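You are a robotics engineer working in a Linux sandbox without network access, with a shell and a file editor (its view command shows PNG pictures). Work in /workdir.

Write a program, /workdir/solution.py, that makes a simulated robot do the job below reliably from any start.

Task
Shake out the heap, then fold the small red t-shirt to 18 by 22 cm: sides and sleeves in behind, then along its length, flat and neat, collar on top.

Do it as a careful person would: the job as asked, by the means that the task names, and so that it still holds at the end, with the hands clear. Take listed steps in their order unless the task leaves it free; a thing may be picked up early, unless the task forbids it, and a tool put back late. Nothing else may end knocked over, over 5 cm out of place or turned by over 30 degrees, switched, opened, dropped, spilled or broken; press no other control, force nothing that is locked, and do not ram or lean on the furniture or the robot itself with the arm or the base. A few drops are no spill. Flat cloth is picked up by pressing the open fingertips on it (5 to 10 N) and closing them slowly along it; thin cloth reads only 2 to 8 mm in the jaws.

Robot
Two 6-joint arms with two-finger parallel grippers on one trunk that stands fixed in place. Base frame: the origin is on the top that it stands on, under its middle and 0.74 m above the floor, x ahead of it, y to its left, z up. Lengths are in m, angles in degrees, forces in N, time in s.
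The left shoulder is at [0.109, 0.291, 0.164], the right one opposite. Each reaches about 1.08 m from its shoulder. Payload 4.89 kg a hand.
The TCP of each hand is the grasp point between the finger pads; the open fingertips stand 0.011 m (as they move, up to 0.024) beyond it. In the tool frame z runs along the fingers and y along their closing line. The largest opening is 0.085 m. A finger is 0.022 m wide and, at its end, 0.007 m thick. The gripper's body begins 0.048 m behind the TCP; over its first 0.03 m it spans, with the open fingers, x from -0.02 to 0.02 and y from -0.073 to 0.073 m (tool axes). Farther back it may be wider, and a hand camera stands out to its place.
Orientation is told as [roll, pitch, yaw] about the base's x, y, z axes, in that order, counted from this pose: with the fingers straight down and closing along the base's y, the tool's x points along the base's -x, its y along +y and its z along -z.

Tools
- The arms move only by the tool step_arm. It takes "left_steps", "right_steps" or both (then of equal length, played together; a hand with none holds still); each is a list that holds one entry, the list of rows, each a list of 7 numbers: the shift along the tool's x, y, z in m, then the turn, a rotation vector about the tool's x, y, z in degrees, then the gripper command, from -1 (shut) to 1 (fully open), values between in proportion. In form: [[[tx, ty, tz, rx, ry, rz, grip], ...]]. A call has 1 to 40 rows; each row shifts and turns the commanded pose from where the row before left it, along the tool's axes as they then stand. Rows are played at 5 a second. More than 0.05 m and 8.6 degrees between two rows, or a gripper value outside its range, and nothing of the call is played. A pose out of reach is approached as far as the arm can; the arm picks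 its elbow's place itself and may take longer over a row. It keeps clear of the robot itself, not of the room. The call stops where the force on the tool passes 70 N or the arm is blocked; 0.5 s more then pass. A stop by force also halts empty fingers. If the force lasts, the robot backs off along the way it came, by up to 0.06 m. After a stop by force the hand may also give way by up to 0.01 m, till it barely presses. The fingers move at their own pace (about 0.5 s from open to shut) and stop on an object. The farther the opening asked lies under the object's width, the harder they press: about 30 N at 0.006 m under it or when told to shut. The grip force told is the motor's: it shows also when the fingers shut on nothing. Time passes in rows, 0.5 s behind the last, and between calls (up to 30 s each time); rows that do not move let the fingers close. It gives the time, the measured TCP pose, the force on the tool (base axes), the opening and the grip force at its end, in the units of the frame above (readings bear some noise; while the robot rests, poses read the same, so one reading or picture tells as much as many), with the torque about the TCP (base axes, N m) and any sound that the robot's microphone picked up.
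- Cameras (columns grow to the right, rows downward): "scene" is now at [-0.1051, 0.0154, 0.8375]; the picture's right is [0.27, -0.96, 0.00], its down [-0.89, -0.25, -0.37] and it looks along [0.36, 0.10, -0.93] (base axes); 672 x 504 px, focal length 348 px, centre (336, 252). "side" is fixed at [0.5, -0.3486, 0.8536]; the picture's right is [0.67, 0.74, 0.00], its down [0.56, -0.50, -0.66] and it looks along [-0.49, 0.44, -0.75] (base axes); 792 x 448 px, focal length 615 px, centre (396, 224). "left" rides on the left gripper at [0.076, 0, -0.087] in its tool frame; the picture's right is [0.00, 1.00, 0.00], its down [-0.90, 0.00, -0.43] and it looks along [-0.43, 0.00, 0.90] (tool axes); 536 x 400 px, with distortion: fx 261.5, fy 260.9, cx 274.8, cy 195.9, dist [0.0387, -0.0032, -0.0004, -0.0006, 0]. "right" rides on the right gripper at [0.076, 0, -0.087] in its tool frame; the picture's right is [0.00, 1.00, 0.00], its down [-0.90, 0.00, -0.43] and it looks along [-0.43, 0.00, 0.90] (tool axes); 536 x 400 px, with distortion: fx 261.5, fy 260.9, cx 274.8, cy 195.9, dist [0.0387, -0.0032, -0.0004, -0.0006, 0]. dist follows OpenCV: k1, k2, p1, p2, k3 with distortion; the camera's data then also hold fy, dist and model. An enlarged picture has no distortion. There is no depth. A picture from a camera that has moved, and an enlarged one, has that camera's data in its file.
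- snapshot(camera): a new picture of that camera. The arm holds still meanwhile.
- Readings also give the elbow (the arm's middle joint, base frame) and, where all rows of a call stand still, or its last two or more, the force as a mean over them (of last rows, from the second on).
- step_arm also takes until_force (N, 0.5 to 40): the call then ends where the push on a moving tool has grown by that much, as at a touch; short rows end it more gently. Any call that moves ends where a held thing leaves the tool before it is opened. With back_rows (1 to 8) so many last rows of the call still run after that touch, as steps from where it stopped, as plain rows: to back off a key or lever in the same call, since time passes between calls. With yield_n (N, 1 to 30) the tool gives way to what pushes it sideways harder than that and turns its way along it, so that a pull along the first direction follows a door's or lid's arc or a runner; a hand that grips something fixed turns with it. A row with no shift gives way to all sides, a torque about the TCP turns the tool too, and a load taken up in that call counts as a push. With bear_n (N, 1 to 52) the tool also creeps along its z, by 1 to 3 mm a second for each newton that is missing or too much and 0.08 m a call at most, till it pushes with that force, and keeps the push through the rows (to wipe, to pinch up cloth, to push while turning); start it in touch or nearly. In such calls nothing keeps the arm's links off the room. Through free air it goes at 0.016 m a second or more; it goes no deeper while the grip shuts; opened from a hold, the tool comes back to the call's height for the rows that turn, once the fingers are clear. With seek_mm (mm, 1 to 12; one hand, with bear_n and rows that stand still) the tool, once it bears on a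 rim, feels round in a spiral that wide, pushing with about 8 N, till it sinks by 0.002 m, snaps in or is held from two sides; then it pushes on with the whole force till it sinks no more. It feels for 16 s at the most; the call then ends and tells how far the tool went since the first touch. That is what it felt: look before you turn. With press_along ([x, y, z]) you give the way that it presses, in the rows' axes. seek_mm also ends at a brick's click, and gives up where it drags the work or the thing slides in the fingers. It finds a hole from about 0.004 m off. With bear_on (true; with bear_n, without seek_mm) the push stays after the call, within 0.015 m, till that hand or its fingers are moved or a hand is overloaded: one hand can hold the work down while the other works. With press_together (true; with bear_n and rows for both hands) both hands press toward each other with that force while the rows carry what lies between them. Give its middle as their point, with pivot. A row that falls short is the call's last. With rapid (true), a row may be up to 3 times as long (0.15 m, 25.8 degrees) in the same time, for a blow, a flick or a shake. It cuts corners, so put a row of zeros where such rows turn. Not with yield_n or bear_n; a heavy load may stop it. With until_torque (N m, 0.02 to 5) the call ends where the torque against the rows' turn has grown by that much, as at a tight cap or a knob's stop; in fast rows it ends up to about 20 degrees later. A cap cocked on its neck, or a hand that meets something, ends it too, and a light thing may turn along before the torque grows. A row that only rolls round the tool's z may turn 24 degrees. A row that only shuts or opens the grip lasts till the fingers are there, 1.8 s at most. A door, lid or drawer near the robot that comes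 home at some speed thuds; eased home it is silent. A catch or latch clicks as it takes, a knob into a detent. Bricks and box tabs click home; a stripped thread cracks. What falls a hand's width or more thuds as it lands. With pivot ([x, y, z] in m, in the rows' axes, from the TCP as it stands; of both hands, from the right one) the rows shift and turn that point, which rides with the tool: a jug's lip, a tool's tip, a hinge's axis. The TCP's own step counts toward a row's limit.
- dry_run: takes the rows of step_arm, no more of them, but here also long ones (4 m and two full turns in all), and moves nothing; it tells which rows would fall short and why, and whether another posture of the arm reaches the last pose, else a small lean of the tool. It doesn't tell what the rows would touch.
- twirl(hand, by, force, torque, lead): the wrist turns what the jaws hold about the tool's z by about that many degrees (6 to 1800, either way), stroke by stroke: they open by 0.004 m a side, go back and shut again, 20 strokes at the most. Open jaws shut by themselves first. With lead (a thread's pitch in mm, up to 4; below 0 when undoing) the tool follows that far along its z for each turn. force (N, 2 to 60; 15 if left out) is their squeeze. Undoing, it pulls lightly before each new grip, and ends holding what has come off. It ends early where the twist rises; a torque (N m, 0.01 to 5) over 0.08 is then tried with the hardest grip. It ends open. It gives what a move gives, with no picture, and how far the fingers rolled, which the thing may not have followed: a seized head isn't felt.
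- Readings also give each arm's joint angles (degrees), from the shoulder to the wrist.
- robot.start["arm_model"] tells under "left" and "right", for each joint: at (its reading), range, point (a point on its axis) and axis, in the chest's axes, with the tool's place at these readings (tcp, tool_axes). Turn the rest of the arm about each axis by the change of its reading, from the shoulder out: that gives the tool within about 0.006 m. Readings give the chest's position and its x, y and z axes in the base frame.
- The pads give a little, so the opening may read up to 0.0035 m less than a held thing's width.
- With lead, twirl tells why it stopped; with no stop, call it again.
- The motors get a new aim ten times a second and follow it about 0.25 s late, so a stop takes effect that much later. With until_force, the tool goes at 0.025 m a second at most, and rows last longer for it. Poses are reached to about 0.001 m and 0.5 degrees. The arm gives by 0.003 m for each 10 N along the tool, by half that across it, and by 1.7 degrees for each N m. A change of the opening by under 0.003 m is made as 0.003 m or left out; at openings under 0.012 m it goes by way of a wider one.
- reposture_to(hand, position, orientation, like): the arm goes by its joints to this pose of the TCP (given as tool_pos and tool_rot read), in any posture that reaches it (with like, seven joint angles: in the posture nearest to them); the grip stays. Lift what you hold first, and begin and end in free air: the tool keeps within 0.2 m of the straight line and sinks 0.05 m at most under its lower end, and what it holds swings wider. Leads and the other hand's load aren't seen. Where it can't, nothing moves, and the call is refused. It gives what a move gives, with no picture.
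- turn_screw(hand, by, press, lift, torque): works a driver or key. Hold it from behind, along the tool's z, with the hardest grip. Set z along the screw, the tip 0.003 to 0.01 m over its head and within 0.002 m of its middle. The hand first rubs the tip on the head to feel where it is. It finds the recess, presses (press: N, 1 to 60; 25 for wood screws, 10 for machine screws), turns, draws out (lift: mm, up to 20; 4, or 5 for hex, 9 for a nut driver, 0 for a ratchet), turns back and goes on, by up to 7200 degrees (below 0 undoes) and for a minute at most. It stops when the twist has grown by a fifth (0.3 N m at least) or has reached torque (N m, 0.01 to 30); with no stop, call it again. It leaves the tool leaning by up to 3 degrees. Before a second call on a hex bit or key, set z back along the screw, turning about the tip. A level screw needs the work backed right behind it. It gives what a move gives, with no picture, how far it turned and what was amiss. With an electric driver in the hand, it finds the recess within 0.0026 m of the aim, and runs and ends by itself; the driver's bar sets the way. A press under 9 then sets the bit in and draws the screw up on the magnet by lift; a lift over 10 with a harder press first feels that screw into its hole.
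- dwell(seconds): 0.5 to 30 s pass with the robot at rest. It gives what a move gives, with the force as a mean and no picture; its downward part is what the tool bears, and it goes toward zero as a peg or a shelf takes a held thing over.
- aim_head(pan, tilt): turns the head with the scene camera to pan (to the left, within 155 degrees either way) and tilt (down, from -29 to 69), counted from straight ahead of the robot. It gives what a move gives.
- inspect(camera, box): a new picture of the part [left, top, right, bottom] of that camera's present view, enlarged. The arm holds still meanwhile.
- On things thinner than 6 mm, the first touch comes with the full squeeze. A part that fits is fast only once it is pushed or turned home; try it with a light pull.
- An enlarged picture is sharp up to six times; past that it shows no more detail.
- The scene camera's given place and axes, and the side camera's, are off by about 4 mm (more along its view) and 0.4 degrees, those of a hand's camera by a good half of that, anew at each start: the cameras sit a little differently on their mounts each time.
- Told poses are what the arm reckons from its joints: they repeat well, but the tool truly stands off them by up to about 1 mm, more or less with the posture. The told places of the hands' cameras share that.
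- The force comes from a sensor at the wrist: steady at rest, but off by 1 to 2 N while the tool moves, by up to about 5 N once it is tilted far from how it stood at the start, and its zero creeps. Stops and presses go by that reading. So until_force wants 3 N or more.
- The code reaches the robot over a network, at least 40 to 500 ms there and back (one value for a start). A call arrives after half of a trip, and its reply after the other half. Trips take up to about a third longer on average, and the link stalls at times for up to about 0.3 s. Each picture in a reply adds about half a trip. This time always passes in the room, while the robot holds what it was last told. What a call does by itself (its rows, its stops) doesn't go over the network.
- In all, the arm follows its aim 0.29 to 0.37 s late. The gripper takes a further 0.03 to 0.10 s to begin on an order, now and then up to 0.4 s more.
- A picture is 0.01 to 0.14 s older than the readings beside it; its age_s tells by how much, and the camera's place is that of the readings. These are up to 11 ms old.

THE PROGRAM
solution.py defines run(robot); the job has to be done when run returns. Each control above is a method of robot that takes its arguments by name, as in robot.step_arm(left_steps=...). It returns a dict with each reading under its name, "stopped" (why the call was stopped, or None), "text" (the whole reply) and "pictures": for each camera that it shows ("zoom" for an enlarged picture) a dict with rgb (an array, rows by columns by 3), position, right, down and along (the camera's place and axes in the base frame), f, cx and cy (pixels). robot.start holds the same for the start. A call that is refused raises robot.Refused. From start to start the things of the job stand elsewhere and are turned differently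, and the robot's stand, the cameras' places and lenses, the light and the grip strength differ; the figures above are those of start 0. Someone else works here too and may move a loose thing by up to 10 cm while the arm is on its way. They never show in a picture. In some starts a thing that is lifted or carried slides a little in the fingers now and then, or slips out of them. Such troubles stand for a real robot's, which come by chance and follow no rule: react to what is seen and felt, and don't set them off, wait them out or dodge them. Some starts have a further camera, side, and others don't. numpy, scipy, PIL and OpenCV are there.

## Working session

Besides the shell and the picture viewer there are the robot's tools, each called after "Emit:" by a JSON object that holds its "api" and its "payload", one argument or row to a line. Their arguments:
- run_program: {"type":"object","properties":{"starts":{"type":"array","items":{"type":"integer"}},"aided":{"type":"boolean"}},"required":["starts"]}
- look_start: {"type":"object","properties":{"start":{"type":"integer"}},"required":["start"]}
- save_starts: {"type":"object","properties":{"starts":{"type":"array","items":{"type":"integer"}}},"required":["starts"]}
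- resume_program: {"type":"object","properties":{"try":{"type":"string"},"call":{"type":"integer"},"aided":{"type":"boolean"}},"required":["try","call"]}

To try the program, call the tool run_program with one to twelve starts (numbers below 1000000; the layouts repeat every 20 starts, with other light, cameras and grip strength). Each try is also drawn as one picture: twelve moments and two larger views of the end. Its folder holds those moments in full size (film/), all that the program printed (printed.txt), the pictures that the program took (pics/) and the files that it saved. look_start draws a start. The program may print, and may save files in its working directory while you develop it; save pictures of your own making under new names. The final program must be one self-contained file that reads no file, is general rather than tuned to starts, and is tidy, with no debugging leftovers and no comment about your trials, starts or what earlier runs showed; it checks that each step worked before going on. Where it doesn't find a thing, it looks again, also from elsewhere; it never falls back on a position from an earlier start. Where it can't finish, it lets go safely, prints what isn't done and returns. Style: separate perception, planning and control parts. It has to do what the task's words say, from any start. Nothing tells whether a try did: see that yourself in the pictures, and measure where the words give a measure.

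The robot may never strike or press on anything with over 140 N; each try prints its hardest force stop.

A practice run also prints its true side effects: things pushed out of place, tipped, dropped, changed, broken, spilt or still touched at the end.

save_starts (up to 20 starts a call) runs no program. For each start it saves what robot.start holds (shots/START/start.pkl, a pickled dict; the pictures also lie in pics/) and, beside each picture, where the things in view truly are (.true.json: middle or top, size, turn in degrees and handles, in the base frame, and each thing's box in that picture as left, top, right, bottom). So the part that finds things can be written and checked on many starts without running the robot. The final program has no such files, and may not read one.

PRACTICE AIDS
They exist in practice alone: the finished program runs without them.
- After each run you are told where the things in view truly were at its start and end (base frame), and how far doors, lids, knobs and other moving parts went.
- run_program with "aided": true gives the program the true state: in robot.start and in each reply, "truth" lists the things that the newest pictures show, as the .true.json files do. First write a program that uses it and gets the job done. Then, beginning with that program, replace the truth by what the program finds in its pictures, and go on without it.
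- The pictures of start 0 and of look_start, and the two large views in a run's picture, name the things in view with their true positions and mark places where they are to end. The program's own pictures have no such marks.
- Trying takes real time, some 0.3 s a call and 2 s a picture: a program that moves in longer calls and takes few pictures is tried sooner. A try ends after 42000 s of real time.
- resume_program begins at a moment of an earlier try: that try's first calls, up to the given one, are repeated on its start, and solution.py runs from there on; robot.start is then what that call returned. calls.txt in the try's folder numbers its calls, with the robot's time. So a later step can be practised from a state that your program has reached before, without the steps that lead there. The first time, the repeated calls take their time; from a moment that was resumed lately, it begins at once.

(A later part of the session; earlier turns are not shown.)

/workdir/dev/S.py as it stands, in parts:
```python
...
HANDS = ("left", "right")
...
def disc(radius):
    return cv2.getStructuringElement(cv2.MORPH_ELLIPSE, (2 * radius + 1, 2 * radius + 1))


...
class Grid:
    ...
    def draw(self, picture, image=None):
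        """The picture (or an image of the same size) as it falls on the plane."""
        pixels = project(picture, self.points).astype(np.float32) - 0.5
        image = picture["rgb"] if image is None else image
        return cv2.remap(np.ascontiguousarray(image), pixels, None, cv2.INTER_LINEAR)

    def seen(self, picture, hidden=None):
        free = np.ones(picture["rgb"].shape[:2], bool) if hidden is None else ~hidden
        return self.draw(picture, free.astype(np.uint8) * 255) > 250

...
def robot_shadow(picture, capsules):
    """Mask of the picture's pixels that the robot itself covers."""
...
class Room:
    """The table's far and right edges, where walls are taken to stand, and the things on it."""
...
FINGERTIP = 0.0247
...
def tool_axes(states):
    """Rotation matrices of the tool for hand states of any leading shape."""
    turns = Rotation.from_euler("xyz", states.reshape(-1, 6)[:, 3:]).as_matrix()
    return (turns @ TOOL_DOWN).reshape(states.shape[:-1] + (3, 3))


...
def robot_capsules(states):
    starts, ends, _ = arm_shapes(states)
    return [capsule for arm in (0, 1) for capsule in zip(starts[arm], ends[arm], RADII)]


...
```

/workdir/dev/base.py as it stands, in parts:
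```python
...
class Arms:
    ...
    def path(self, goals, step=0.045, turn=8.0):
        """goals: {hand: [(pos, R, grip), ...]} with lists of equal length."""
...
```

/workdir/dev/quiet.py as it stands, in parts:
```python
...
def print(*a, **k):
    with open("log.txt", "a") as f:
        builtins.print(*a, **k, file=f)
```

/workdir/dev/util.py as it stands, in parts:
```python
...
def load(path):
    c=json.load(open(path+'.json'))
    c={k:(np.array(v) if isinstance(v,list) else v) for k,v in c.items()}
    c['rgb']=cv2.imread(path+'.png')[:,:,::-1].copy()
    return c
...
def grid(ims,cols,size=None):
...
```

```bash
cd /workdir; cat dev/build.sh dev/mk.sh dev/log.py dev/v15.py dev/tap.py dev/dbg.py
```

```text
#!/bin/bash
# build.sh extra files...  -> solution.py (dev build); no arguments: the final file
cd /workdir; cat src/p0.py src/p1.py src/p2a.py src/p2b.py src/p3.py src/p4.py > dev/S.py
if [ $# = 0 ]; then cp dev/S.py solution.py; else cat dev/S.py dev/quiet.py dev/ids.py "$@" > solution.py; fi
#!/bin/bash
# mk.sh "starts face0" "starts face1" [pattern]
export OMP_NUM_THREADS=1; P=${3:-'Trying\|Setback\|folded\|FAILED\|Not done'}
(cd /tmp/m0; rm -f log.txt; FACE=0 python3 /workdir/dev/mock1.py $1; grep "$P" log.txt) > /tmp/o0 2>&1 &
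(cd /tmp/m1; rm -f log.txt; FACE=1 python3 /workdir/dev/mock1.py $2; grep "$P" log.txt) > /tmp/o1 2>&1; wait; cat /tmp/o0 /tmp/o1 | cut -c1-260

# dev: logging around the real functions
def _wrap(name, show):
    f = globals()[name]
    def g(*a, **k):
        t = time.process_time(); r = f(*a, **k); print(name, show(r, *a), "cpu %.1f" % (time.process_time() - t)); return r
    globals()[name] = g
_wrap("cloth_shift", lambda r, *a: (r[0].round(4).tolist(), round(float(r[1]), 3)))
_wrap("plan_pinch", lambda r, *a: (r[1, :, :2].round(4).tolist(), np.degrees(r[1, :, 3:]).round().tolist(), "end", r[-min(6, len(r)), :, :3].round(3).tolist(), r[-1, :, :2].round(3).tolist(), "lean", np.degrees(np.abs(r[:, :, 3:5]).max()).round()))
_wrap("lay_path", lambda r, w, *a: (r[-6, :, :3].round(3).tolist(), np.degrees(r[-6, :, 3:]).round().tolist(), "ymax", w[:, :, 1].mean(1).max().round(3), "lean", np.degrees(np.abs(r[:, :, 3:5]).max()).round()))
_wrap("hanging_length", lambda r, p, st: (round(r, 3), "span", hand_span(st).round(3)))
_wrap("front_seam", lambda r, *a: round(float(r), 4))
_wrap("packet_size", lambda r, *a: np.round(r, 4).tolist())
_Shirt = Shirt
class Shirt(_Shirt):
    def __init__(s, o, pic, al):
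        _Shirt.__init__(s, o, pic, al)
        print("shirt", "hem" * int(s.hem_is_spread), "open" * int(s.is_open), "down" * int(s.is_face_down), "smooth" * int(s.is_smooth), s.body.origin.round(3), s.body.along.round(3),
              "len %.3f area %.4f" % (s.body.measure(o.ring)[0].max(), o.area), [np.round(s.body.measure(sleeve_end(o, s.body, k).place), 3).tolist() for k in (1, -1)])
_look_for = Job.look_for
def look_for(s, ring, body, tol):
    try:
        return _look_for(s, ring, body, tol)
    finally:
        b, m = s.outline.match(np.column_stack(body.measure(np.vstack([ring, ring[:1]]))), body.along)
        E = lambda k: [round(1000 * s.outline.edge(b, k * b.left, b.place(a, 0))) for a in (0.03, 0.1, 0.17, 0.25, 0.33) if a < b.measure(s.outline.ring)[0].max() - 0.02]
        print("look_for misfit %.4f" % m, "moved", np.round(body.measure(b.origin), 3), "turn %.1f" % math.degrees(heading(b.along) - heading(body.along)), "edges", E(1), E(-1), "along", np.percentile(b.measure(s.outline.ring)[0], [0, 5, 95, 100]).round(3))
Job.look_for = look_for
_run = run
def run(robot):
    i = IDS.get(tuple(robot.start["left_tool_pos"]))
    if "variant" in globals(): variant(i)
    _run(Tap(robot))

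# dev: forced drops and restarts
EVENT = [None]
def variant(i):
    global MOST_LIFTS
    MOST_LIFTS = 10
    # (pinch number, call after it, share of its rows, hands) or ("restart", folds done)
    EVENT[0] = {0: (1, 3, 0.5, "lr"), 1: (1, 3, 0.5, "l"), 2: (2, 3, 0.5, "r"), 3: (2, 4, 0.15, "lr"), 4: (2, 4, 0.7, "l"),
                5: (1, 1, 0.5, "r"), 7: (3, 1, 0.9, "l"), 8: (5, 1, 0.9, "r"), 13: (5, 2, 0.4, "l"),
                10: ("restart", 3), 12: ("restart", 2), 15: ("restart", 1)}.get(i)
    print("variant", i, EVENT[0])
_get = Tap.__getattr__
COUNT = {"pinch": 0, "after": 0, "folds": 0}
def _getattr(s, name):
    call = _get(s, name)
    if name != "step_arm": return call
    def step(**kw):
        e = EVENT[0]
        if kw.get("bear_n") == 6: COUNT["pinch"] += 1; COUNT["after"] = 0
        else: COUNT["after"] += 1
        if not e or e[:2] != (COUNT["pinch"], COUNT["after"]): return call(**kw)
        EVENT[0] = None; print("FORCED DROP")
        for h in HANDS:
            rows = kw[h + "_steps"][0]; rows = rows[:max(1, round(e[2] * len(rows)))]
            kw[h + "_steps"] = [rows + [[0] * 6 + [-0.2 if h[0] in e[3] else -1]] * 4 + [[0] * 6 + [-1]] * 2]
        r = call(**kw); r["stopped"] = "what was held has left the tool"; return r
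    return step
Tap.__getattr__ = _getattr
_fold = Job.fold
def fold(s, choose, body):
    r = _fold(s, choose, body); COUNT["folds"] += 1
    if EVENT[0] == ("restart", COUNT["folds"]): EVENT[0] = None; raise Setback("FORCED RESTART")
    return r
Job.fold = fold
_wrap("creased_share", lambda r, *a: round(float(r), 4))

import time
class Tap:
    """dev: logs every call"""
    def __init__(s, robot):
        s.r = robot; s.start = robot.start; s.Refused = robot.Refused; s.T = None; s.n = 0
        s.note(robot.start)
    def note(s, r):
        for t in r.get("truth", []) or []:
            if "shirt" in t["name"]:
                s.T = t
                print("   TRUTH", {k: v for k, v in t.items() if k not in ("name", "box")})
    def __getattr__(s, name):
        def call(**kw):
            t = time.time()
            r = getattr(s.r, name)(**kw)
            s.n += 1
            o = {k: v for k, v in kw.items() if not k.endswith("_steps")}
            n = len(kw["left_steps"][0]) if "left_steps" in kw else ""
            print("#%d" % s.n, name, n, o, "real %.0f" % (time.time() - t), "clock", r.get("clock"), r.get("stopped") or "")
            if name == "step_arm":
                for h in HANDS:
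                    print("     ", h[0], r[h + "_tool_pos"], r[h + "_tool_rot"], "F", r[h + "_contact_force"], "w", r[h + "_grip_width"], r[h + "_grip_force"])
                extra = [l for l in r["text"].split("\n") if not l.startswith(("left_", "right_", "clock", "chest", "head", "left joints", "right joints", "stopped"))]
                if extra: print("      TEXT", extra)
            elif kw.get("camera") == "scene":
                s.note(r)
            return r
        return call


def cnames():
    L=LINKS; n=[]
    n+=[f"{h} slack {k}" for h in "LR" for k in ("radius","near","reach","bend","roll")]
    n+=[f"{h} self {k}" for h in "LR" for k in L[5:]]
    n+=[f"{h} mast {k}" for h in "LR" for k in L[2:]]
    n+=[f"arm-arm L {k}" for k in L[1:]]
    n+=[f"{h} far {k} {e}" for h in "LR" for k in L[1:] for e in (0,1)]
    n+=[f"{h} rightwall {k} {e}" for h in "LR" for k in L[1:] for e in (0,1)]
    n+=[f"{h} thing {k} {e}" for h in "LR" for e in (0,1) for k in L[5:]]
    n+=[f"{h} table {k} {e}" for h in "LR" for e in (0,1) for k in L[5:-1]]
    return n
_relax=relax; _cl=clearances; _last=[None]
def clearances(states, room):
    c=_cl(states, room)
    if len(c)==_last[0]: _last.append((states,c))
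    return c
def relax(path, give, room):
    _last[:]=[len(path)]
    try: return _relax(path, give, room)
    except Setback:
        for tag,(s,c) in (("first",_last[1]),("last",_last[-1])):
            r,k=np.unravel_index(c.argmin(),c.shape)
            print("  DBG",tag,"row",r,"of",len(path),cnames()[k],round(c[r,k],3),s[r,:,:3].round(3).tolist(),np.degrees(s[r,:,3:]).round().tolist())
        raise
```

```bash
cd /workdir; grep -n "fell short" -B14 runs/015_start2/log.txt | cut -c1-420 | head -70
```

```text
183-lay_path ([[0.193, -0.16, 0.007], [0.511, -0.16, 0.007]], [[0.0, 0.0, 42.0], [0.0, 3.0, 150.0]], 'ymax', np.float64(0.26), 'lean', np.float64(14.0)) cpu 0.0
184-#58 step_arm 32 {} real 272 clock 159.4 
185-      l [0.192, -0.1568, 0.0309] [0.0, -0.2, 42.1] F [1.5, 0.4, 0.1] w 0.0028 27.7
186-      r [0.5111, -0.1587, 0.0325] [0.2, 2.6, 149.8] F [-1.9, 1.2, 0.5] w 0.004 15.8
187-#59 step_arm 2 {} real 38 clock 160.8 
188-      l [0.1912, -0.1574, 0.0312] [0.0, -0.1, 42.1] F [0.2, 0.1, 0.2] w 0.016 0.1
189-      r [0.5121, -0.1585, 0.0328] [0.2, 2.6, 149.8] F [0.0, 0.3, -0.1] w 0.016 0.0
190-#60 step_arm 5 {} real 51 clock 162.5 
191-      l [0.1929, -0.2048, 0.0319] [0.0, -0.2, 42.1] F [0.0, 0.1, -0.3] w 0.03 0.1
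192-      r [0.5103, -0.2041, 0.0311] [1.1, 2.6, 149.9] F [0.0, 1.0, -0.3] w 0.03 0.1
193-#61 step_arm 22 {} real 9 clock 163.7 
194-      l [0.1929, -0.2051, 0.0576] [0.0, -0.1, 42.1] F [0.2, 0.2, -0.5] w 0.03 0.1
195-      r [0.5098, -0.2043, 0.0797] [1.2, 2.6, 149.9] F [-0.3, 0.7, -0.9] w 0.03 0.1
196-      TEXT ['left hand out of reach, approached as far as the arm can: row 2 (row 2: the arm would meet the other arm; short by 0.023 m and 0.0 degrees)']
197:Setback: a hand fell short of its path
198-#62 step_arm 21 {} real 3 clock 164.7 
199-      l [0.1929, -0.2047, 0.0588] [0.0, -0.1, 42.1] F [-0.1, 0.1, -0.5] w 0.03 0.1
200-      r [0.5102, -0.2044, 0.0923] [1.2, 2.6, 149.9] F [0.8, 0.4, 0.0] w 0.03 0.0
201-      TEXT ['left hand out of reach, approached as far as the arm can: row 1 (row 1: the arm would meet the other arm; short by 0.022 m and 0.0 degrees)']
202-#63 step_arm 21 {} real 2 clock 165.6 
203-      l [0.193, -0.2048, 0.06] [0.0, -0.1, 42.1] F [0.0, 0.2, -0.5] w 0.03 0.1
204-      r [0.5098, -0.2045, 0.0985] [1.2, 2.6, 149.9] F [0.4, 0.8, -0.5] w 0.03 0.1
205-      TEXT ['left hand out of reach, approached as far as the arm can: row 1 (row 1: the arm would meet the other arm; short by 0.021 m and 0.0 degrees)']
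206:Setback: a hand fell short of its path
207-#64 step_arm 21 {} real 3 clock 166.6 
208-      l [0.1929, -0.2047, 0.0619] [0.0, -0.1, 42.1] F [-0.1, 0.0, -0.4] w 0.03 0.1
209-      r [0.5098, -0.2044, 0.1015] [1.2, 2.6, 149.9] F [0.7, 0.7, -0.7] w 0.03 0.1
210-      TEXT ['left hand out of reach, approached as far as the arm can: row 1 (row 1: the arm would meet the other arm; short by 0.021 m and 0.0 degrees)']
211-#65 step_arm 21 {} real 3 clock 167.5 
212-      l [0.193, -0.2048, 0.0628] [0.0, -0.1, 42.1] F [0.3, 0.5, -0.4] w 0.03 0.0
213-      r [0.5101, -0.2044, 0.1029] [1.2, 2.6, 149.9] F [1.0, 0.7, 0.5] w 0.03 0.1
214-      TEXT ['left hand out of reach, approached as far as the arm can: row 1 (row 1: the arm would meet the other arm; short by 0.02 m and 0.0 degrees)']
215:Setback: a hand fell short of its path
216-#66 step_arm 21 {} real 3 clock 168.5 
217-      l [0.193, -0.2048, 0.0628] [0.0, -0.1, 42.1] F [0.1, 0.3, -0.5] w 0.03 0.0
218-      r [0.5101, -0.2045, 0.104] [1.2, 2.6, 149.9] F [0.3, 0.8, 0.4] w 0.03 0.1
219-      TEXT ['left hand out of reach, approached as far as the arm can: row 1 (row 1: the arm would meet the other arm; short by 0.021 m and 0.0 degrees)']
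220-#67 step_arm 21 {} real 2 clock 169.4 
221-      l [0.193, -0.2048, 0.0628] [0.0, -0.1, 42.1] F [0.3, 0.3, -0.4] w 0.03 0.1
222-      r [0.5101, -0.2045, 0.104] [1.2, 2.6, 149.9] F [-0.3, 0.9, 0.5] w 0.03 0.1
223-      TEXT ['left hand out of reach, approached as far as the arm can: row 1 (row 1: the arm would meet the other arm; short by 0.021 m and 0.0 degrees)']
224:Setback: a hand fell short of its path
```

```bash
cd /workdir; grep -n "fell short" -B14 runs/015_start4/log.txt | cut -c1-520 | head -50
```

```text
117-#38 step_arm 3 {} real 4 clock 84.3 
118-      l [0.4921, 0.1201, 0.0671] [0.2, -1.7, -4.6] F [0.1, -0.3, -0.1] w 0.0399 0.2
119-      r [0.1575, 0.2058, 0.0501] [0.0, 2.4, -55.2] F [0.0, -0.4, 0.2] w 0.0399 0.0
120-      TEXT ['left hand out of reach, approached as far as the arm can: row 3 (row 3: the arm would meet the other arm; short by 0.018 m and 0.0 degrees)']
121-#39 step_arm 10 {'until_force': 4} real 60 clock 87.2 stopped in row 10 (right hand): the force on the tool changed by as much as was asked; the commanded pose now lies on the row's line, as far along as the tool got
122-      l [0.4915, 0.1207, 0.0254] [0.3, -1.7, -4.6] F [0.0, -0.4, 0.9] w 0.0399 0.2
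123-      r [0.1567, 0.207, 0.0246] [0.1, 2.4, -55.2] F [0.2, -0.5, 2.0] w 0.0399 0.3
124-#40 step_arm 6 {'bear_n': 6} real 280 clock 90.5 
125-      l [0.4918, 0.1213, 0.0261] [0.5, -1.5, -4.6] F [0.1, 0.5, 5.6] w 0.0036 43.2
126-      r [0.1563, 0.207, 0.0262] [0.0, 2.5, -55.2] F [-0.5, 1.0, 5.1] w 0.0043 34.4
127-#41 step_arm 23 {} real 67 clock 91.5 
128-      l [0.4896, 0.1216, 0.0485] [0.0, -1.5, -4.6] F [-0.5, -0.3, -0.1] w 0.0036 42.9
129-      r [0.1564, 0.206, 0.043] [-0.2, 2.4, -55.2] F [0.1, -0.4, -0.2] w 0.0043 33.7
130-      TEXT ['right hand out of reach, approached as far as the arm can: row 1 (row 1: the arm would meet the other arm; short by 0.005 m and 0.0 degrees)']
131:Trying again: a hand fell short of its path
132-#42 step_arm 2 {} real 78 clock 92.6 
133-      l [0.4898, 0.1216, 0.0486] [0.0, -1.5, -4.6] F [-0.3, -0.3, 0.0] w 0.0036 42.9
134-      r [0.1564, 0.206, 0.043] [-0.2, 2.4, -55.2] F [0.0, -0.4, -0.2] w 0.0043 34.1
135-#43 step_arm 2 {} real 67 clock 94.0 
136-      l [0.4897, 0.1216, 0.0486] [0.0, -1.5, -4.6] F [-0.4, -0.4, -0.4] w 0.0403 0.0
137-      r [0.1564, 0.206, 0.043] [-0.2, 2.4, -55.2] F [0.1, -0.4, -0.1] w 0.0403 0.0
138-#44 step_arm 20 {} real 22 clock 95.0 
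139-      l [0.4898, 0.1216, 0.0676] [0.5, -2.0, -4.6] F [0.4, -0.5, -0.5] w 0.0403 0.0
140-      r [0.1562, 0.2062, 0.0471] [-0.2, 2.5, -55.2] F [0.0, -0.2, -0.1] w 0.0403 0.0
141-      TEXT ['right hand out of reach, approached as far as the arm can: row 1 (row 1: the arm would meet the other arm; short by 0.017 m and 1.0 degrees)']
142:Setback: a hand fell short of its path
143-#45 step_arm 20 {} real 12 clock 95.9 
144-      l [0.4898, 0.1215, 0.0799] [0.9, -1.9, -4.6] F [0.2, -0.3, -0.9] w 0.0403 0.0
145-      r [0.1565, 0.2063, 0.0532] [-0.2, 2.4, -55.2] F [0.0, -0.6, -0.4] w 0.0403 0.0
146-      TEXT ['right hand out of reach, approached as far as the arm can: row 1 (row 1: the arm would meet the other arm; short by 0.013 m and 0.0 degrees)']
147-#46 step_arm 20 {} real 4 clock 96.9 
148-      l [0.4898, 0.1214, 0.088] [1.0, -1.9, -4.6] F [-0.3, -0.2, -0.5] w 0.0403 0.0
149-      r [0.1563, 0.206, 0.0592] [-0.1, 2.5, -55.2] F [-0.3, -0.6, 0.0] w 0.0403 0.0
150-      TEXT ['right hand out of reach, approached as far as the arm can: row 1 (row 1: the arm would meet the other arm; short by 0.011 m and 0.0 degrees)']
151:Setback: a hand fell short of its path
152-#47 step_arm 19 {} real 3 clock 97.9 
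153-      l [0.4897, 0.1214, 0.0959] [1.0, -2.4, -4.6] F [0.1, 0.0, -0.6] w 0.0403 0.1
154-      r [0.1567, 0.2061, 0.0638] [-0.6, 2.7, -55.3] F [-0.1, -1.0, -0.1] w 0.0403 0.1
155-      TEXT ['right hand out of reach, approached as far as the arm can: row 1 (row 1: the arm would meet the other arm; short by 0.018 m and 0.0 degrees)']
156-#48 step_arm 19 {} real 3 clock 98.8 
157-      l [0.4896, 0.1214, 0.1001] [1.0, -2.4, -4.6] F [0.1, -0.7, -0.3] w 0.0403 0.0
158-      r [0.1565, 0.206, 0.0691] [-0.6, 2.7, -55.2] F [-0.3, -0.8, 0.2] w 0.0403 0.0
159-      TEXT ['right hand out of reach, approached as far as the arm can: row 1 (row 1: the arm would meet the other arm; short by 0.015 m and 0.0 degrees)']
160:Setback: a hand fell short of its path
161-#49 step_arm 19 {} real 3 clock 99.8 
162-      l [0.4896, 0.1214, 0.1029] [1.0, -2.4, -4.6] F [0.4, -0.2, -0.7] w 0.0403 0.1
163-      r [0.1566, 0.2059, 0.0704] [-0.6, 2.7, -55.2] F [-0.3, -0.6, -0.1] w 0.0403 0.0
164-      TEXT ['right hand out of reach, approached as far as the arm can: row 1 (row 1: the arm would meet the other arm; short by 0.017 m and 0.0 degrees)']
165-#50 step_arm 19 {} real 3 clock 100.8 
166-      l [0.4896, 0.1214, 0.1029] [1.0, -2.4, -4.7] F [0.6, -0.3, -0.8] w 0.0403 0.1
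```

```bash
cd /workdir; grep -n "Trying again" -B16 runs/015_start0/log.txt | cut -c1-420 | head -70
```

```text
22-#9 step_arm 6 {'until_force': 4} real 44 clock 12.0 stopped in row 6 (left hand): the force on the tool changed by as much as was asked; the commanded pose now lies on the row's line, as far along as the tool got
23-      l [0.123, 0.1538, 0.0245] [-0.1, 1.1, -58.1] F [0.0, -1.0, 2.5] w 0.0396 0.4
24-      r [0.2367, -0.0335, 0.0248] [-0.1, 0.0, 89.9] F [-0.3, 0.3, 2.2] w 0.04 0.1
25-#10 step_arm 6 {'bear_n': 6} real 93 clock 14.6 
26-      l [0.1231, 0.1538, 0.0259] [0.1, 1.0, -58.0] F [1.8, 0.3, 5.9] w 0.0033 29.9
27-      r [0.2369, -0.0334, 0.0259] [-0.2, -0.2, 89.8] F [1.6, 1.0, 8.0] w 0.0044 18.5
28-#11 step_arm 17 {} real 113 clock 18.7 
29-      l [0.3948, 0.1562, 0.5443] [-0.2, 0.0, -89.3] F [0.5, -0.8, -1.3] w 0.0033 30.0
30-      r [0.3963, -0.0656, 0.5439] [0.3, -0.1, 58.9] F [0.5, 0.4, -0.9] w 0.0044 18.7
31-#12 step_arm 32 {'until_force': 3} real 211 clock 25.4 stopped in row 31 (left hand): the force on the tool changed by as much as was asked; the commanded pose now lies on the row's line, as far along as the tool got
32-      l [0.3936, 0.2989, 0.5446] [0.0, 0.2, -89.3] F [0.6, -2.5, -0.3] w 0.0033 29.9
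33-      r [0.3968, -0.2061, 0.5436] [0.2, 0.1, 58.8] F [0.6, 2.4, -0.2] w 0.0044 18.5
34-FORCED DROP
35-#13 step_arm 11 {'rapid': True} real 91 clock 28.7 
36-      l [0.3931, 0.2941, 0.4945] [-0.1, 0.1, -89.4] F [0.3, -0.9, 0.5] w 0.0 23.4
37-      r [0.3965, -0.2017, 0.4938] [0.2, 0.2, 58.7] F [0.3, 0.3, 0.0] w 0.0 22.2
38:Trying again: what was held has left the tool
--
43-      l [0.4499, 0.4105, 0.2445] [-0.2, 0.1, -89.4] F [0.3, 0.0, 0.2] w 0.04 0.1
44-      r [0.451, -0.3002, 0.2444] [0.3, 0.1, 58.7] F [0.0, -0.2, -0.3] w 0.04 0.0
45-#16 inspect  {'camera': 'scene', 'box': [176, 201, 460, 407]} real 2 clock None 
46-   TRUTH {'centre': [0.407, -0.03, 0.02], 'corners': [[0.422, -0.233, 0.01], [0.45, 0.183, 0.009], [0.368, 0.139, 0.01], [0.361, -0.26, 0.006]], 'top_z': 0.059, 'own_corners': [[0.373, 0.14, 0.002], [0.411, -0.108, 0.001], [0.38, -0.25, 0.012], [0.444, 0.177, 0.001]], 'lies_open': 0.29, 'neck': [0.448, -0.056, 0.002]}
47-shirt     [ 0.488 -0.036] [-0.978  0.211] len 0.147 area 0.0430 [[0.093, 0.196], [0.093, 0.196]]
48-plan_pinch ([[0.4488, 0.1778], [0.3809, -0.2497]], [[0.0, 0.0, 84.0], [0.0, 0.0, -118.0]], 'end', [[0.419, 0.233, 0.339], [0.393, -0.199, 0.339]], [[0.4, 0.266], [0.4, -0.166]], 'lean', np.float64(0.0)) cpu 0.0
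49-#17 step_arm 28 {} real 17 clock 39.3 
50-      l [0.4489, 0.1778, 0.1156] [0.1, -0.1, 83.9] F [1.1, -0.6, 0.9] w 0.04 0.2
51-      r [0.3806, -0.2502, 0.1156] [-0.3, -0.2, -118.2] F [0.6, 0.6, -0.3] w 0.04 0.1
52-#18 snapshot  {'camera': 'left'} real 2 clock None 
53-#19 snapshot  {'camera': 'right'} real 1 clock None 
54-cloth_shift ([-0.005, 0.0], 0.906) cpu 0.0
55-#20 step_arm 3 {} real 4 clock 40.8 stopped in row 3 (right hand): the force on the tool passed its limit at 70 N (the readings are from after the stop); the commanded pose is now the measured one
56-      l [0.4458, 0.1776, 0.0671] [0.0, -0.1, 83.9] F [0.1, 0.6, -0.5] w 0.04 0.0
57-      r [0.3772, -0.2494, 0.0676] [0.0, -0.2, -118.2] F [0.6, 0.0, 1.2] w 0.0396 0.0
58-      TEXT ['stops so far: 1, the hardest at 70 N']
59:Trying again: stopped in row 3 (right hand): the force on the tool passed its limit at 70 N (the readings are from after the stop); the commanded pose is now the measured one
```

```bash
cd /workdir; ls runs/015_start0 runs/015_start0/pics | head -60; sed -n 55,90p runs/015_start0/log.txt | cut -c1-300; cat dev/t_room.py; cat dev/common2.py
```

```text
runs/015_start0:
calls.txt
film
film.png
log.txt
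pics
printed.txt
solution.py

runs/015_start0/pics:
000_left.json
000_left.png
000_right.json
000_right.png
000_scene.json
000_scene.png
000_side.json
000_side.png
002_scene.json
002_scene.png
004_zoom.json
004_zoom.png
007_left.json
007_left.png
008_right.json
008_right.png
020_zoom.json
020_zoom.png
023_left.json
023_left.png
024_right.json
024_right.png
027_zoom.json
027_zoom.png
030_left.json
030_left.png
031_right.json
031_right.png
040_zoom.json
040_zoom.png
047_zoom.json
047_zoom.png
050_left.json
050_left.png
051_right.json
051_right.png
060_zoom.json
060_zoom.png
067_zoom.json
067_zoom.png
069_left.json
069_left.png
070_right.json
070_right.png
076_zoom.json
076_zoom.png
079_left.json
079_left.png
080_right.json
080_right.png
#20 step_arm 3 {} real 4 clock 40.8 stopped in row 3 (right hand): the force on the tool passed its limit at 70 N (the readings are from after the stop); the commanded pose is now the measured one
      l [0.4458, 0.1776, 0.0671] [0.0, -0.1, 83.9] F [0.1, 0.6, -0.5] w 0.04 0.0
      r [0.3772, -0.2494, 0.0676] [0.0, -0.2, -118.2] F [0.6, 0.0, 1.2] w 0.0396 0.0
      TEXT ['stops so far: 1, the hardest at 70 N']
Trying again: stopped in row 3 (right hand): the force on the tool passed its limit at 70 N (the readings are from after the stop); the commanded pose is now the measured one
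#21 step_arm 11 {} real 9 clock 43.8 
      l [0.4509, 0.4096, 0.2453] [0.1, 0.0, 83.9] F [0.9, -0.9, 0.1] w 0.04 0.1
      r [0.4516, -0.2986, 0.2443] [-0.4, 0.1, -91.6] F [0.7, 0.2, 0.3] w 0.04 0.1
      TEXT ['stops so far: 1, the hardest at 70 N']
#22 inspect  {'camera': 'scene', 'box': [176, 201, 460, 407]} real 1 clock None 
   TRUTH {'centre': [0.407, -0.03, 0.02], 'corners': [[0.422, -0.233, 0.01], [0.45, 0.183, 0.009], [0.368, 0.139, 0.01], [0.361, -0.26, 0.006]], 'top_z': 0.059, 'own_corners': [[0.373, 0.14, 0.002], [0.411, -0.108, 0.001], [0.38, -0.25, 0.012], [0.444, 0.177, 0.001]], 'lies_open': 0.29, 'neck': [0.4
shirt     [ 0.488 -0.038] [-0.975  0.223] len 0.149 area 0.0430 [[0.091, 0.196], [0.091, 0.196]]
plan_pinch ([[0.4483, 0.174], [0.3828, -0.2462]], [[0.0, 0.0, 84.0], [0.0, 0.0, -118.0]], 'end', [[0.419, 0.229, 0.339], [0.393, -0.195, 0.339]], [[0.4, 0.263], [0.4, -0.163]], 'lean', np.float64(0.0)) cpu 0.0
#23 step_arm 9 {} real 6 clock 46.5 
      l [0.4472, 0.175, 0.1142] [0.1, -0.1, 83.9] F [0.0, -1.3, -0.4] w 0.04 0.0
      r [0.3815, -0.2472, 0.1152] [-0.6, -0.2, -118.3] F [0.4, 0.2, -0.3] w 0.04 0.0
      TEXT ['stops so far: 1, the hardest at 70 N']
#24 snapshot  {'camera': 'left'} real 2 clock None 
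#25 snapshot  {'camera': 'right'} real 1 clock None 
cloth_shift ([-0.006, 0.0], 0.898) cpu 0.0
#26 step_arm 3 {} real 4 clock 48.0 
      l [0.4426, 0.1742, 0.0503] [0.1, -0.1, 83.9] F [0.3, -0.3, 0.3] w 0.04 0.1
      r [0.3763, -0.2459, 0.0501] [-0.5, -0.3, -118.2] F [0.7, 1.3, 1.0] w 0.04 0.0
      TEXT ['stops so far: 1, the hardest at 70 N']
#27 step_arm 6 {'until_force': 4} real 45 clock 50.0 stopped in row 6 (right hand): the force on the tool changed by as much as was asked; the commanded pose now lies on the row's line, as far along as the tool got
      l [0.4428, 0.1731, 0.0239] [0.2, 0.0, 83.9] F [0.6, 0.2, 2.4] w 0.04 0.0
      r [0.3776, -0.2454, 0.0247] [-0.5, -0.3, -118.1] F [0.6, 0.2, 2.9] w 0.04 0.7
      TEXT ['stops so far: 1, the hardest at 70 N']
#28 step_arm 6 {'bear_n': 6} real 111 clock 53.8 
      l [0.4427, 0.1729, 0.0253] [0.2, 0.1, 84.2] F [-0.6, 0.8, 6.1] w 0.0044 20.2
      r [0.3775, -0.2456, 0.0261] [-0.1, -0.3, -118.0] F [-0.7, 0.9, 4.6] w 0.0044 29.5
      TEXT ['stops so far: 1, the hardest at 70 N']
#29 step_arm 15 {} real 109 clock 57.5 
      l [0.3952, 0.2619, 0.5454] [0.3, 0.0, 92.6] F [1.1, -0.7, -0.9] w 0.0044 20.1
      r [0.3972, -0.1616, 0.5451] [-0.5, -0.4, -109.4] F [0.2, -0.7, -0.8] w 0.0044 29.9
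      TEXT ['stops so far: 1, the hardest at 70 N']
import sys,pickle,time,glob; sys.path.insert(0,'/workdir/dev')
from S import *; import util
ims=[]
def st_of(s):
    st=np.array([np.r_[s[h+'_tool_pos'],np.radians(s[h+'_tool_rot'])] for h in HANDS]); st[:,:3]+=FINGERTIP*tool_axes(st)[:,:,2]; return st
items=[]
for i in range(20):
    s=pickle.load(open(f'/workdir/shots/{i}/start.pkl','rb')); items.append((i,s['pictures']['scene'],st_of(s)))
for i in (1,2,10,12,15):
    f=sorted(glob.glob(f'/workdir/runs/006_start{i}/pics/*scene.png'))[-1][:-4]
    items.append((100+i,util.load(f),np.array([[0.42,0.42,0.275,0,0,0],[0.5,-0.28,0.275,0,0,0]])))
for i,p,st in items:
    R=Room(p,robot_capsules(st))
    c=clearances(st[None],R)
    print(i,np.round([R.near,R.far,R.right,R.left],3),c.min().round(3),c.argmin())
    im=R.grid.draw(p)[:,:,::-1].copy(); im[R.things>0]=(255,0,255); seen=R.grid.seen(p,robot_shadow(p,robot_capsules(st))); im[~seen]//=2
    ims.append(im[::-1,::-1][50:310,30:370])
cv2.imwrite('/workdir/dev/v.jpg',util.grid(ims,5))

class Dev:
    def __init__(s, robot):
        s.robot = Tap(robot)
        s.arms, s.cams = Arms(s.robot), Cameras(s.robot)
        s.room = Room(s.cams.whole, robot_capsules(s.arms.state))
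        print("room", s.room.far, s.room.right)

    def look(s, close=None):
        s.arms.travel(park_pose(s.arms.state, s.room), s.room)
        s.pic = s.cams.enlarged([[x, y, 0] for x in (0.05, s.room.far) for y in (-0.27, 0.36)] if close is None else
                                [[*(close + [a, b]), 0] for a in (-.15, .15) for b in (-.17, .17)])
        s.o = shirt_on_table(s.pic, s.room)
        return s.o

    def take(s, grips, carry, opening, height, use_shift=True):
        hover, pose, path = plan_pinch(grips, carry, s.room)
        print("pinch", pose[:, :2].round(4).tolist(), np.degrees(pose[:, 3:]).round().tolist())
        s.arms.travel(hover, s.room, opening)
        shift, fit = cloth_shift(s.o, [s.cams.snapshot(h) for h in HANDS], pose[:, :2])
        print("shift", shift.round(4), round(float(fit), 3))
        move = np.r_[shift, 0, 0, 0, 0] * (use_shift and fit > 0.6)
        s.arms.pinch(pose + move, height)
        print("widths", s.arms.widths)
        return path + move

    def sweep(s, way, opening, length, dz=0.0, shots=False):
        st = s.arms.state
        go = lambda d, z: st + np.r_[d * way, z, 0, 0, 0]
        s.arms.play([st, st], 0.016)
        if shots: [s.cams.snapshot(h) for h in HANDS]
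        path = join([st, go((opening - 0.016) / 2 + 0.004, dz), go(length, dz)], 0.012)
        give = held_from_start(path, LEAN)
        s.arms.play(relax(path, give, s.room)[1:], opening)
        if shots: [s.cams.snapshot(h) for h in HANDS]

    def stroke(s, line, closing, opening):
        """line: list of (x, y, z)"""
        st = s.arms.state
        poses = []
        for p in [np.r_[line[0][:2], 0.08]] + list(line):
            q = st.copy(); q[1] = [*p, 0, 0, wrap(2 * (closing - math.pi / 2)) / 2]; poses.append(q)
        path = relax(join(poses, 0.012), LEAN, s.room)
        s.arms.travel(path[0], s.room, opening)
        s.arms.play(path[1:])
```

```bash
cd /workdir; cat > dev/t_room2.py <<'E'
import sys,pickle,time,glob; sys.path.insert(0,'/workdir/dev')
from S import *; import util
def st_of(s):
    st=np.array([np.r_[s[h+'_tool_pos'],np.radians(s[h+'_tool_rot'])] for h in HANDS]); st[:,:3]+=FINGERTIP*tool_axes(st)[:,:,2]; return st
ims=[]
for d in sys.argv[1:]:
    i=int(d.split('start')[1])
    s=pickle.load(open(f'/workdir/shots/{i%20}/start.pkl','rb')); st=st_of(s)
    p=util.load(f'/workdir/runs/{d}/pics/002_scene')
    R=Room(p,robot_capsules(st))
    im=R.grid.draw(p)[:,:,::-1].copy(); 
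    e=R.things-cv2.erode(R.things,disc(1))
    im[e>0]=(255,0,255); seen=R.grid.seen(p,robot_shadow(p,robot_capsules(st))); im[~seen]=(im[~seen]*0.8).astype(np.uint8)
    im=cv2.resize(im[::-1,::-1][50:310,30:370],None,fx=2,fy=2)
    ims.append(im); ims.append(cv2.resize(p['rgb'][:,:,::-1],im.shape[1::-1]))
    print(d,R.far,R.right)
cv2.imwrite('/workdir/dev/v.jpg',util.grid(ims,2))
E
python3 dev/t_room2.py 015_start0; python3 - <<'E'
import json,glob
for i in range(20):
    f=glob.glob(f'/workdir/shots/{i}/pics/*scene.true.json') or glob.glob(f'/workdir/shots/{i}/*scene*.true.json')
    T=json.load(open(f[0]))
    T=T if isinstance(T,list) else T.get('things',T)
    print(i,[(t['name'],{k:v for k,v in t.items() if k not in('name','box')}) for t in T if 'shirt' not in t['name']])
E
```

```text
015_start0 0.6320000000000008 -0.5319999999999998
0 [('welcome sign', {'centre': [0.567, -0.114, 0.025], 'size': [0.3, 0.036, 0.05], 'yaw': -90.0, 'tilt': 0, 'foot_top_z': [0.0, 0.05]})]
1 [('welcome sign', {'centre': [0.617, -0.114, 0.025], 'size': [0.3, 0.036, 0.05], 'yaw': -90.0, 'tilt': 0, 'foot_top_z': [0.0, 0.05]}), ('ironing basket', {'centre': [0.472, -0.413, 0.045], 'size': [0.304, 0.234, 0.09], 'yaw': 2.0, 'tilt': 0, 'foot_top_z': [0.0, 0.09]})]
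2 [('welcome sign', {'centre': [0.617, -0.114, 0.025], 'size': [0.3, 0.036, 0.05], 'yaw': -90.0, 'tilt': 0, 'foot_top_z': [0.0, 0.05]})]
3 [('welcome sign', {'centre': [0.617, -0.114, 0.025], 'size': [0.3, 0.036, 0.05], 'yaw': -90.0, 'tilt': 0, 'foot_top_z': [0.0, 0.05]})]
4 [('welcome sign', {'centre': [0.617, -0.114, 0.025], 'size': [0.3, 0.036, 0.05], 'yaw': -90.0, 'tilt': 0, 'foot_top_z': [0.0, 0.05]}), ('ironing basket', {'centre': [0.507, -0.414, 0.045], 'size': [0.304, 0.234, 0.09], 'yaw': -1.0, 'tilt': 0, 'foot_top_z': [0.0, 0.09]})]
5 [('welcome sign', {'centre': [0.617, -0.114, 0.025], 'size': [0.3, 0.036, 0.05], 'yaw': -90.0, 'tilt': 0, 'foot_top_z': [0.0, 0.05]})]
6 [('welcome sign', {'centre': [0.567, -0.114, 0.025], 'size': [0.3, 0.036, 0.05], 'yaw': -90.0, 'tilt': 0, 'foot_top_z': [0.0, 0.05]}), ('ironing basket', {'centre': [0.472, -0.401, 0.045], 'size': [0.304, 0.234, 0.09], 'yaw': 1.0, 'tilt': 0, 'foot_top_z': [0.0, 0.09]})]
7 [('welcome sign', {'centre': [0.617, -0.114, 0.025], 'size': [0.3, 0.036, 0.05], 'yaw': -90.0, 'tilt': 0, 'foot_top_z': [0.0, 0.05]})]
8 [('welcome sign', {'centre': [0.567, -0.114, 0.025], 'size': [0.3, 0.036, 0.05], 'yaw': -90.0, 'tilt': 0, 'foot_top_z': [0.0, 0.05]})]
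9 [('welcome sign', {'centre': [0.617, -0.114, 0.025], 'size': [0.3, 0.036, 0.05], 'yaw': -90.0, 'tilt': 0, 'foot_top_z': [0.0, 0.05]})]
10 [('welcome sign', {'centre': [0.667, -0.114, 0.025], 'size': [0.3, 0.036, 0.05], 'yaw': -90.0, 'tilt': 0, 'foot_top_z': [0.0, 0.05]}), ('ironing basket', {'centre': [0.567, -0.411, 0.045], 'size': [0.304, 0.234, 0.09], 'yaw': 0.0, 'tilt': 0, 'foot_top_z': [0.0, 0.09]})]
11 [('welcome sign', {'centre': [0.617, -0.114, 0.025], 'size': [0.3, 0.036, 0.05], 'yaw': -90.0, 'tilt': 0, 'foot_top_z': [0.0, 0.05]}), ('ironing basket', {'centre': [0.512, -0.404, 0.045], 'size': [0.304, 0.234, 0.09], 'yaw': -1.0, 'tilt': 0, 'foot_top_z': [0.0, 0.09]})]
12 [('welcome sign', {'centre': [0.617, -0.114, 0.025], 'size': [0.3, 0.036, 0.05], 'yaw': -90.0, 'tilt': 0, 'foot_top_z': [0.0, 0.05]})]
13 [('welcome sign', {'centre': [0.567, -0.114, 0.025], 'size': [0.3, 0.036, 0.05], 'yaw': -90.0, 'tilt': 0, 'foot_top_z': [0.0, 0.05]})]
14 [('welcome sign', {'centre': [0.567, -0.164, 0.025], 'size': [0.3, 0.036, 0.05], 'yaw': -90.0, 'tilt': 0, 'foot_top_z': [0.0, 0.05]}), ('ironing basket', {'centre': [0.425, -0.457, 0.045], 'size': [0.304, 0.234, 0.09], 'yaw': -3.0, 'tilt': 0, 'foot_top_z': [0.0, 0.09]})]
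15 [('welcome sign', {'centre': [0.617, -0.114, 0.025], 'size': [0.3, 0.036, 0.05], 'yaw': -90.0, 'tilt': 0, 'foot_top_z': [0.0, 0.05]})]
16 [('welcome sign', {'centre': [0.617, -0.114, 0.025], 'size': [0.3, 0.036, 0.05], 'yaw': -90.0, 'tilt': 0, 'foot_top_z': [0.0, 0.05]})]
17 [('welcome sign', {'centre': [0.617, -0.114, 0.025], 'size': [0.3, 0.036, 0.05], 'yaw': -90.0, 'tilt': 0, 'foot_top_z': [0.0, 0.05]}), ('ironing basket', {'centre': [0.515, -0.411, 0.045], 'size': [0.304, 0.234, 0.09], 'yaw': 0.0, 'tilt': 0, 'foot_top_z': [0.0, 0.09]})]
18 [('welcome sign', {'centre': [0.617, -0.114, 0.025], 'size': [0.3, 0.036, 0.05], 'yaw': -90.0, 'tilt': 0, 'foot_top_z': [0.0, 0.05]})]
19 [('welcome sign', {'centre': [0.567, -0.164, 0.025], 'size': [0.3, 0.036, 0.05], 'yaw': -90.0, 'tilt': 0, 'foot_top_z': [0.0, 0.05]}), ('ironing basket', {'centre': [0.451, -0.457, 0.045], 'size': [0.304, 0.234, 0.09], 'yaw': 1.0, 'tilt': 0, 'foot_top_z': [0.0, 0.09]})]
```

View /workdir/dev/v.jpg

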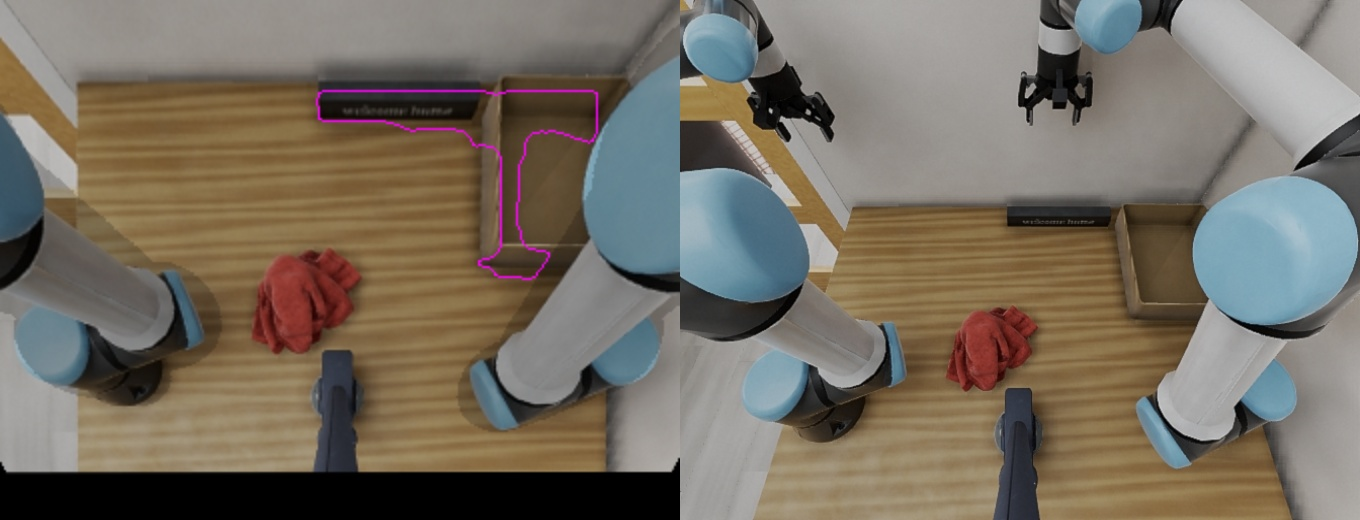

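```bash
cd /workdir; cat > dev/t_room2.py <<'E'
import sys,pickle,time,glob; sys.path.insert(0,'/workdir/dev')
from S import *; import util
def st_of(s):
    st=np.array([np.r_[s[h+'_tool_pos'],np.radians(s[h+'_tool_rot'])] for h in HANDS]); st[:,:3]+=FINGERTIP*tool_axes(st)[:,:,2]; return st
ims=[]
for i in range(20):
    d=sorted(glob.glob(f'/workdir/runs/01[345]_start{i}'))[-1]
    s=pickle.load(open(f'/workdir/shots/{i%20}/start.pkl','rb')); st=st_of(s)
    p=util.load(f'{d}/pics/002_scene')
    R=Room(p,robot_capsules(st))
    im=R.grid.draw(p)[:,:,::-1].copy(); 
    e=R.things-cv2.erode(R.things,disc(1))
    im=cv2.resize(im,None,fx=2,fy=2); e=cv2.resize(R.things,None,fx=2,fy=2,interpolation=cv2.INTER_NEAREST); e=e-cv2.erode(e,disc(1))
    im[e>0]=(255,0,255)
    im=im[::-1,::-1][120:400,340:700].copy(); cv2.putText(im,str(i),(5,20),0,0.7,(255,255,255),2)
    ims.append(im)
    print(i,round(R.far,3),round(R.right,3),end='; ')
cv2.imwrite('/workdir/dev/v.jpg',util.grid(ims,5))
E
python3 dev/t_room2.py
```

```text
0 0.632 -0.532; 1 0.672 -0.528; 2 0.672 -0.524; 3 0.68 -0.524; 4 0.668 -0.536; 5 0.664 -0.532; 6 0.62 -0.532; 7 0.676 -0.536; 8 0.624 -0.536; 9 0.668 -0.532; 10 0.732 -0.51; 11 0.66 -0.524; 12 0.68 -0.524; 13 0.628 -0.528; 14 0.636 -0.58; 15 0.684 -0.527; 16 0.684 -0.532; 17 0.668 -0.536; 18 0.664 -0.52; 19 0.624 -0.58; 
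```

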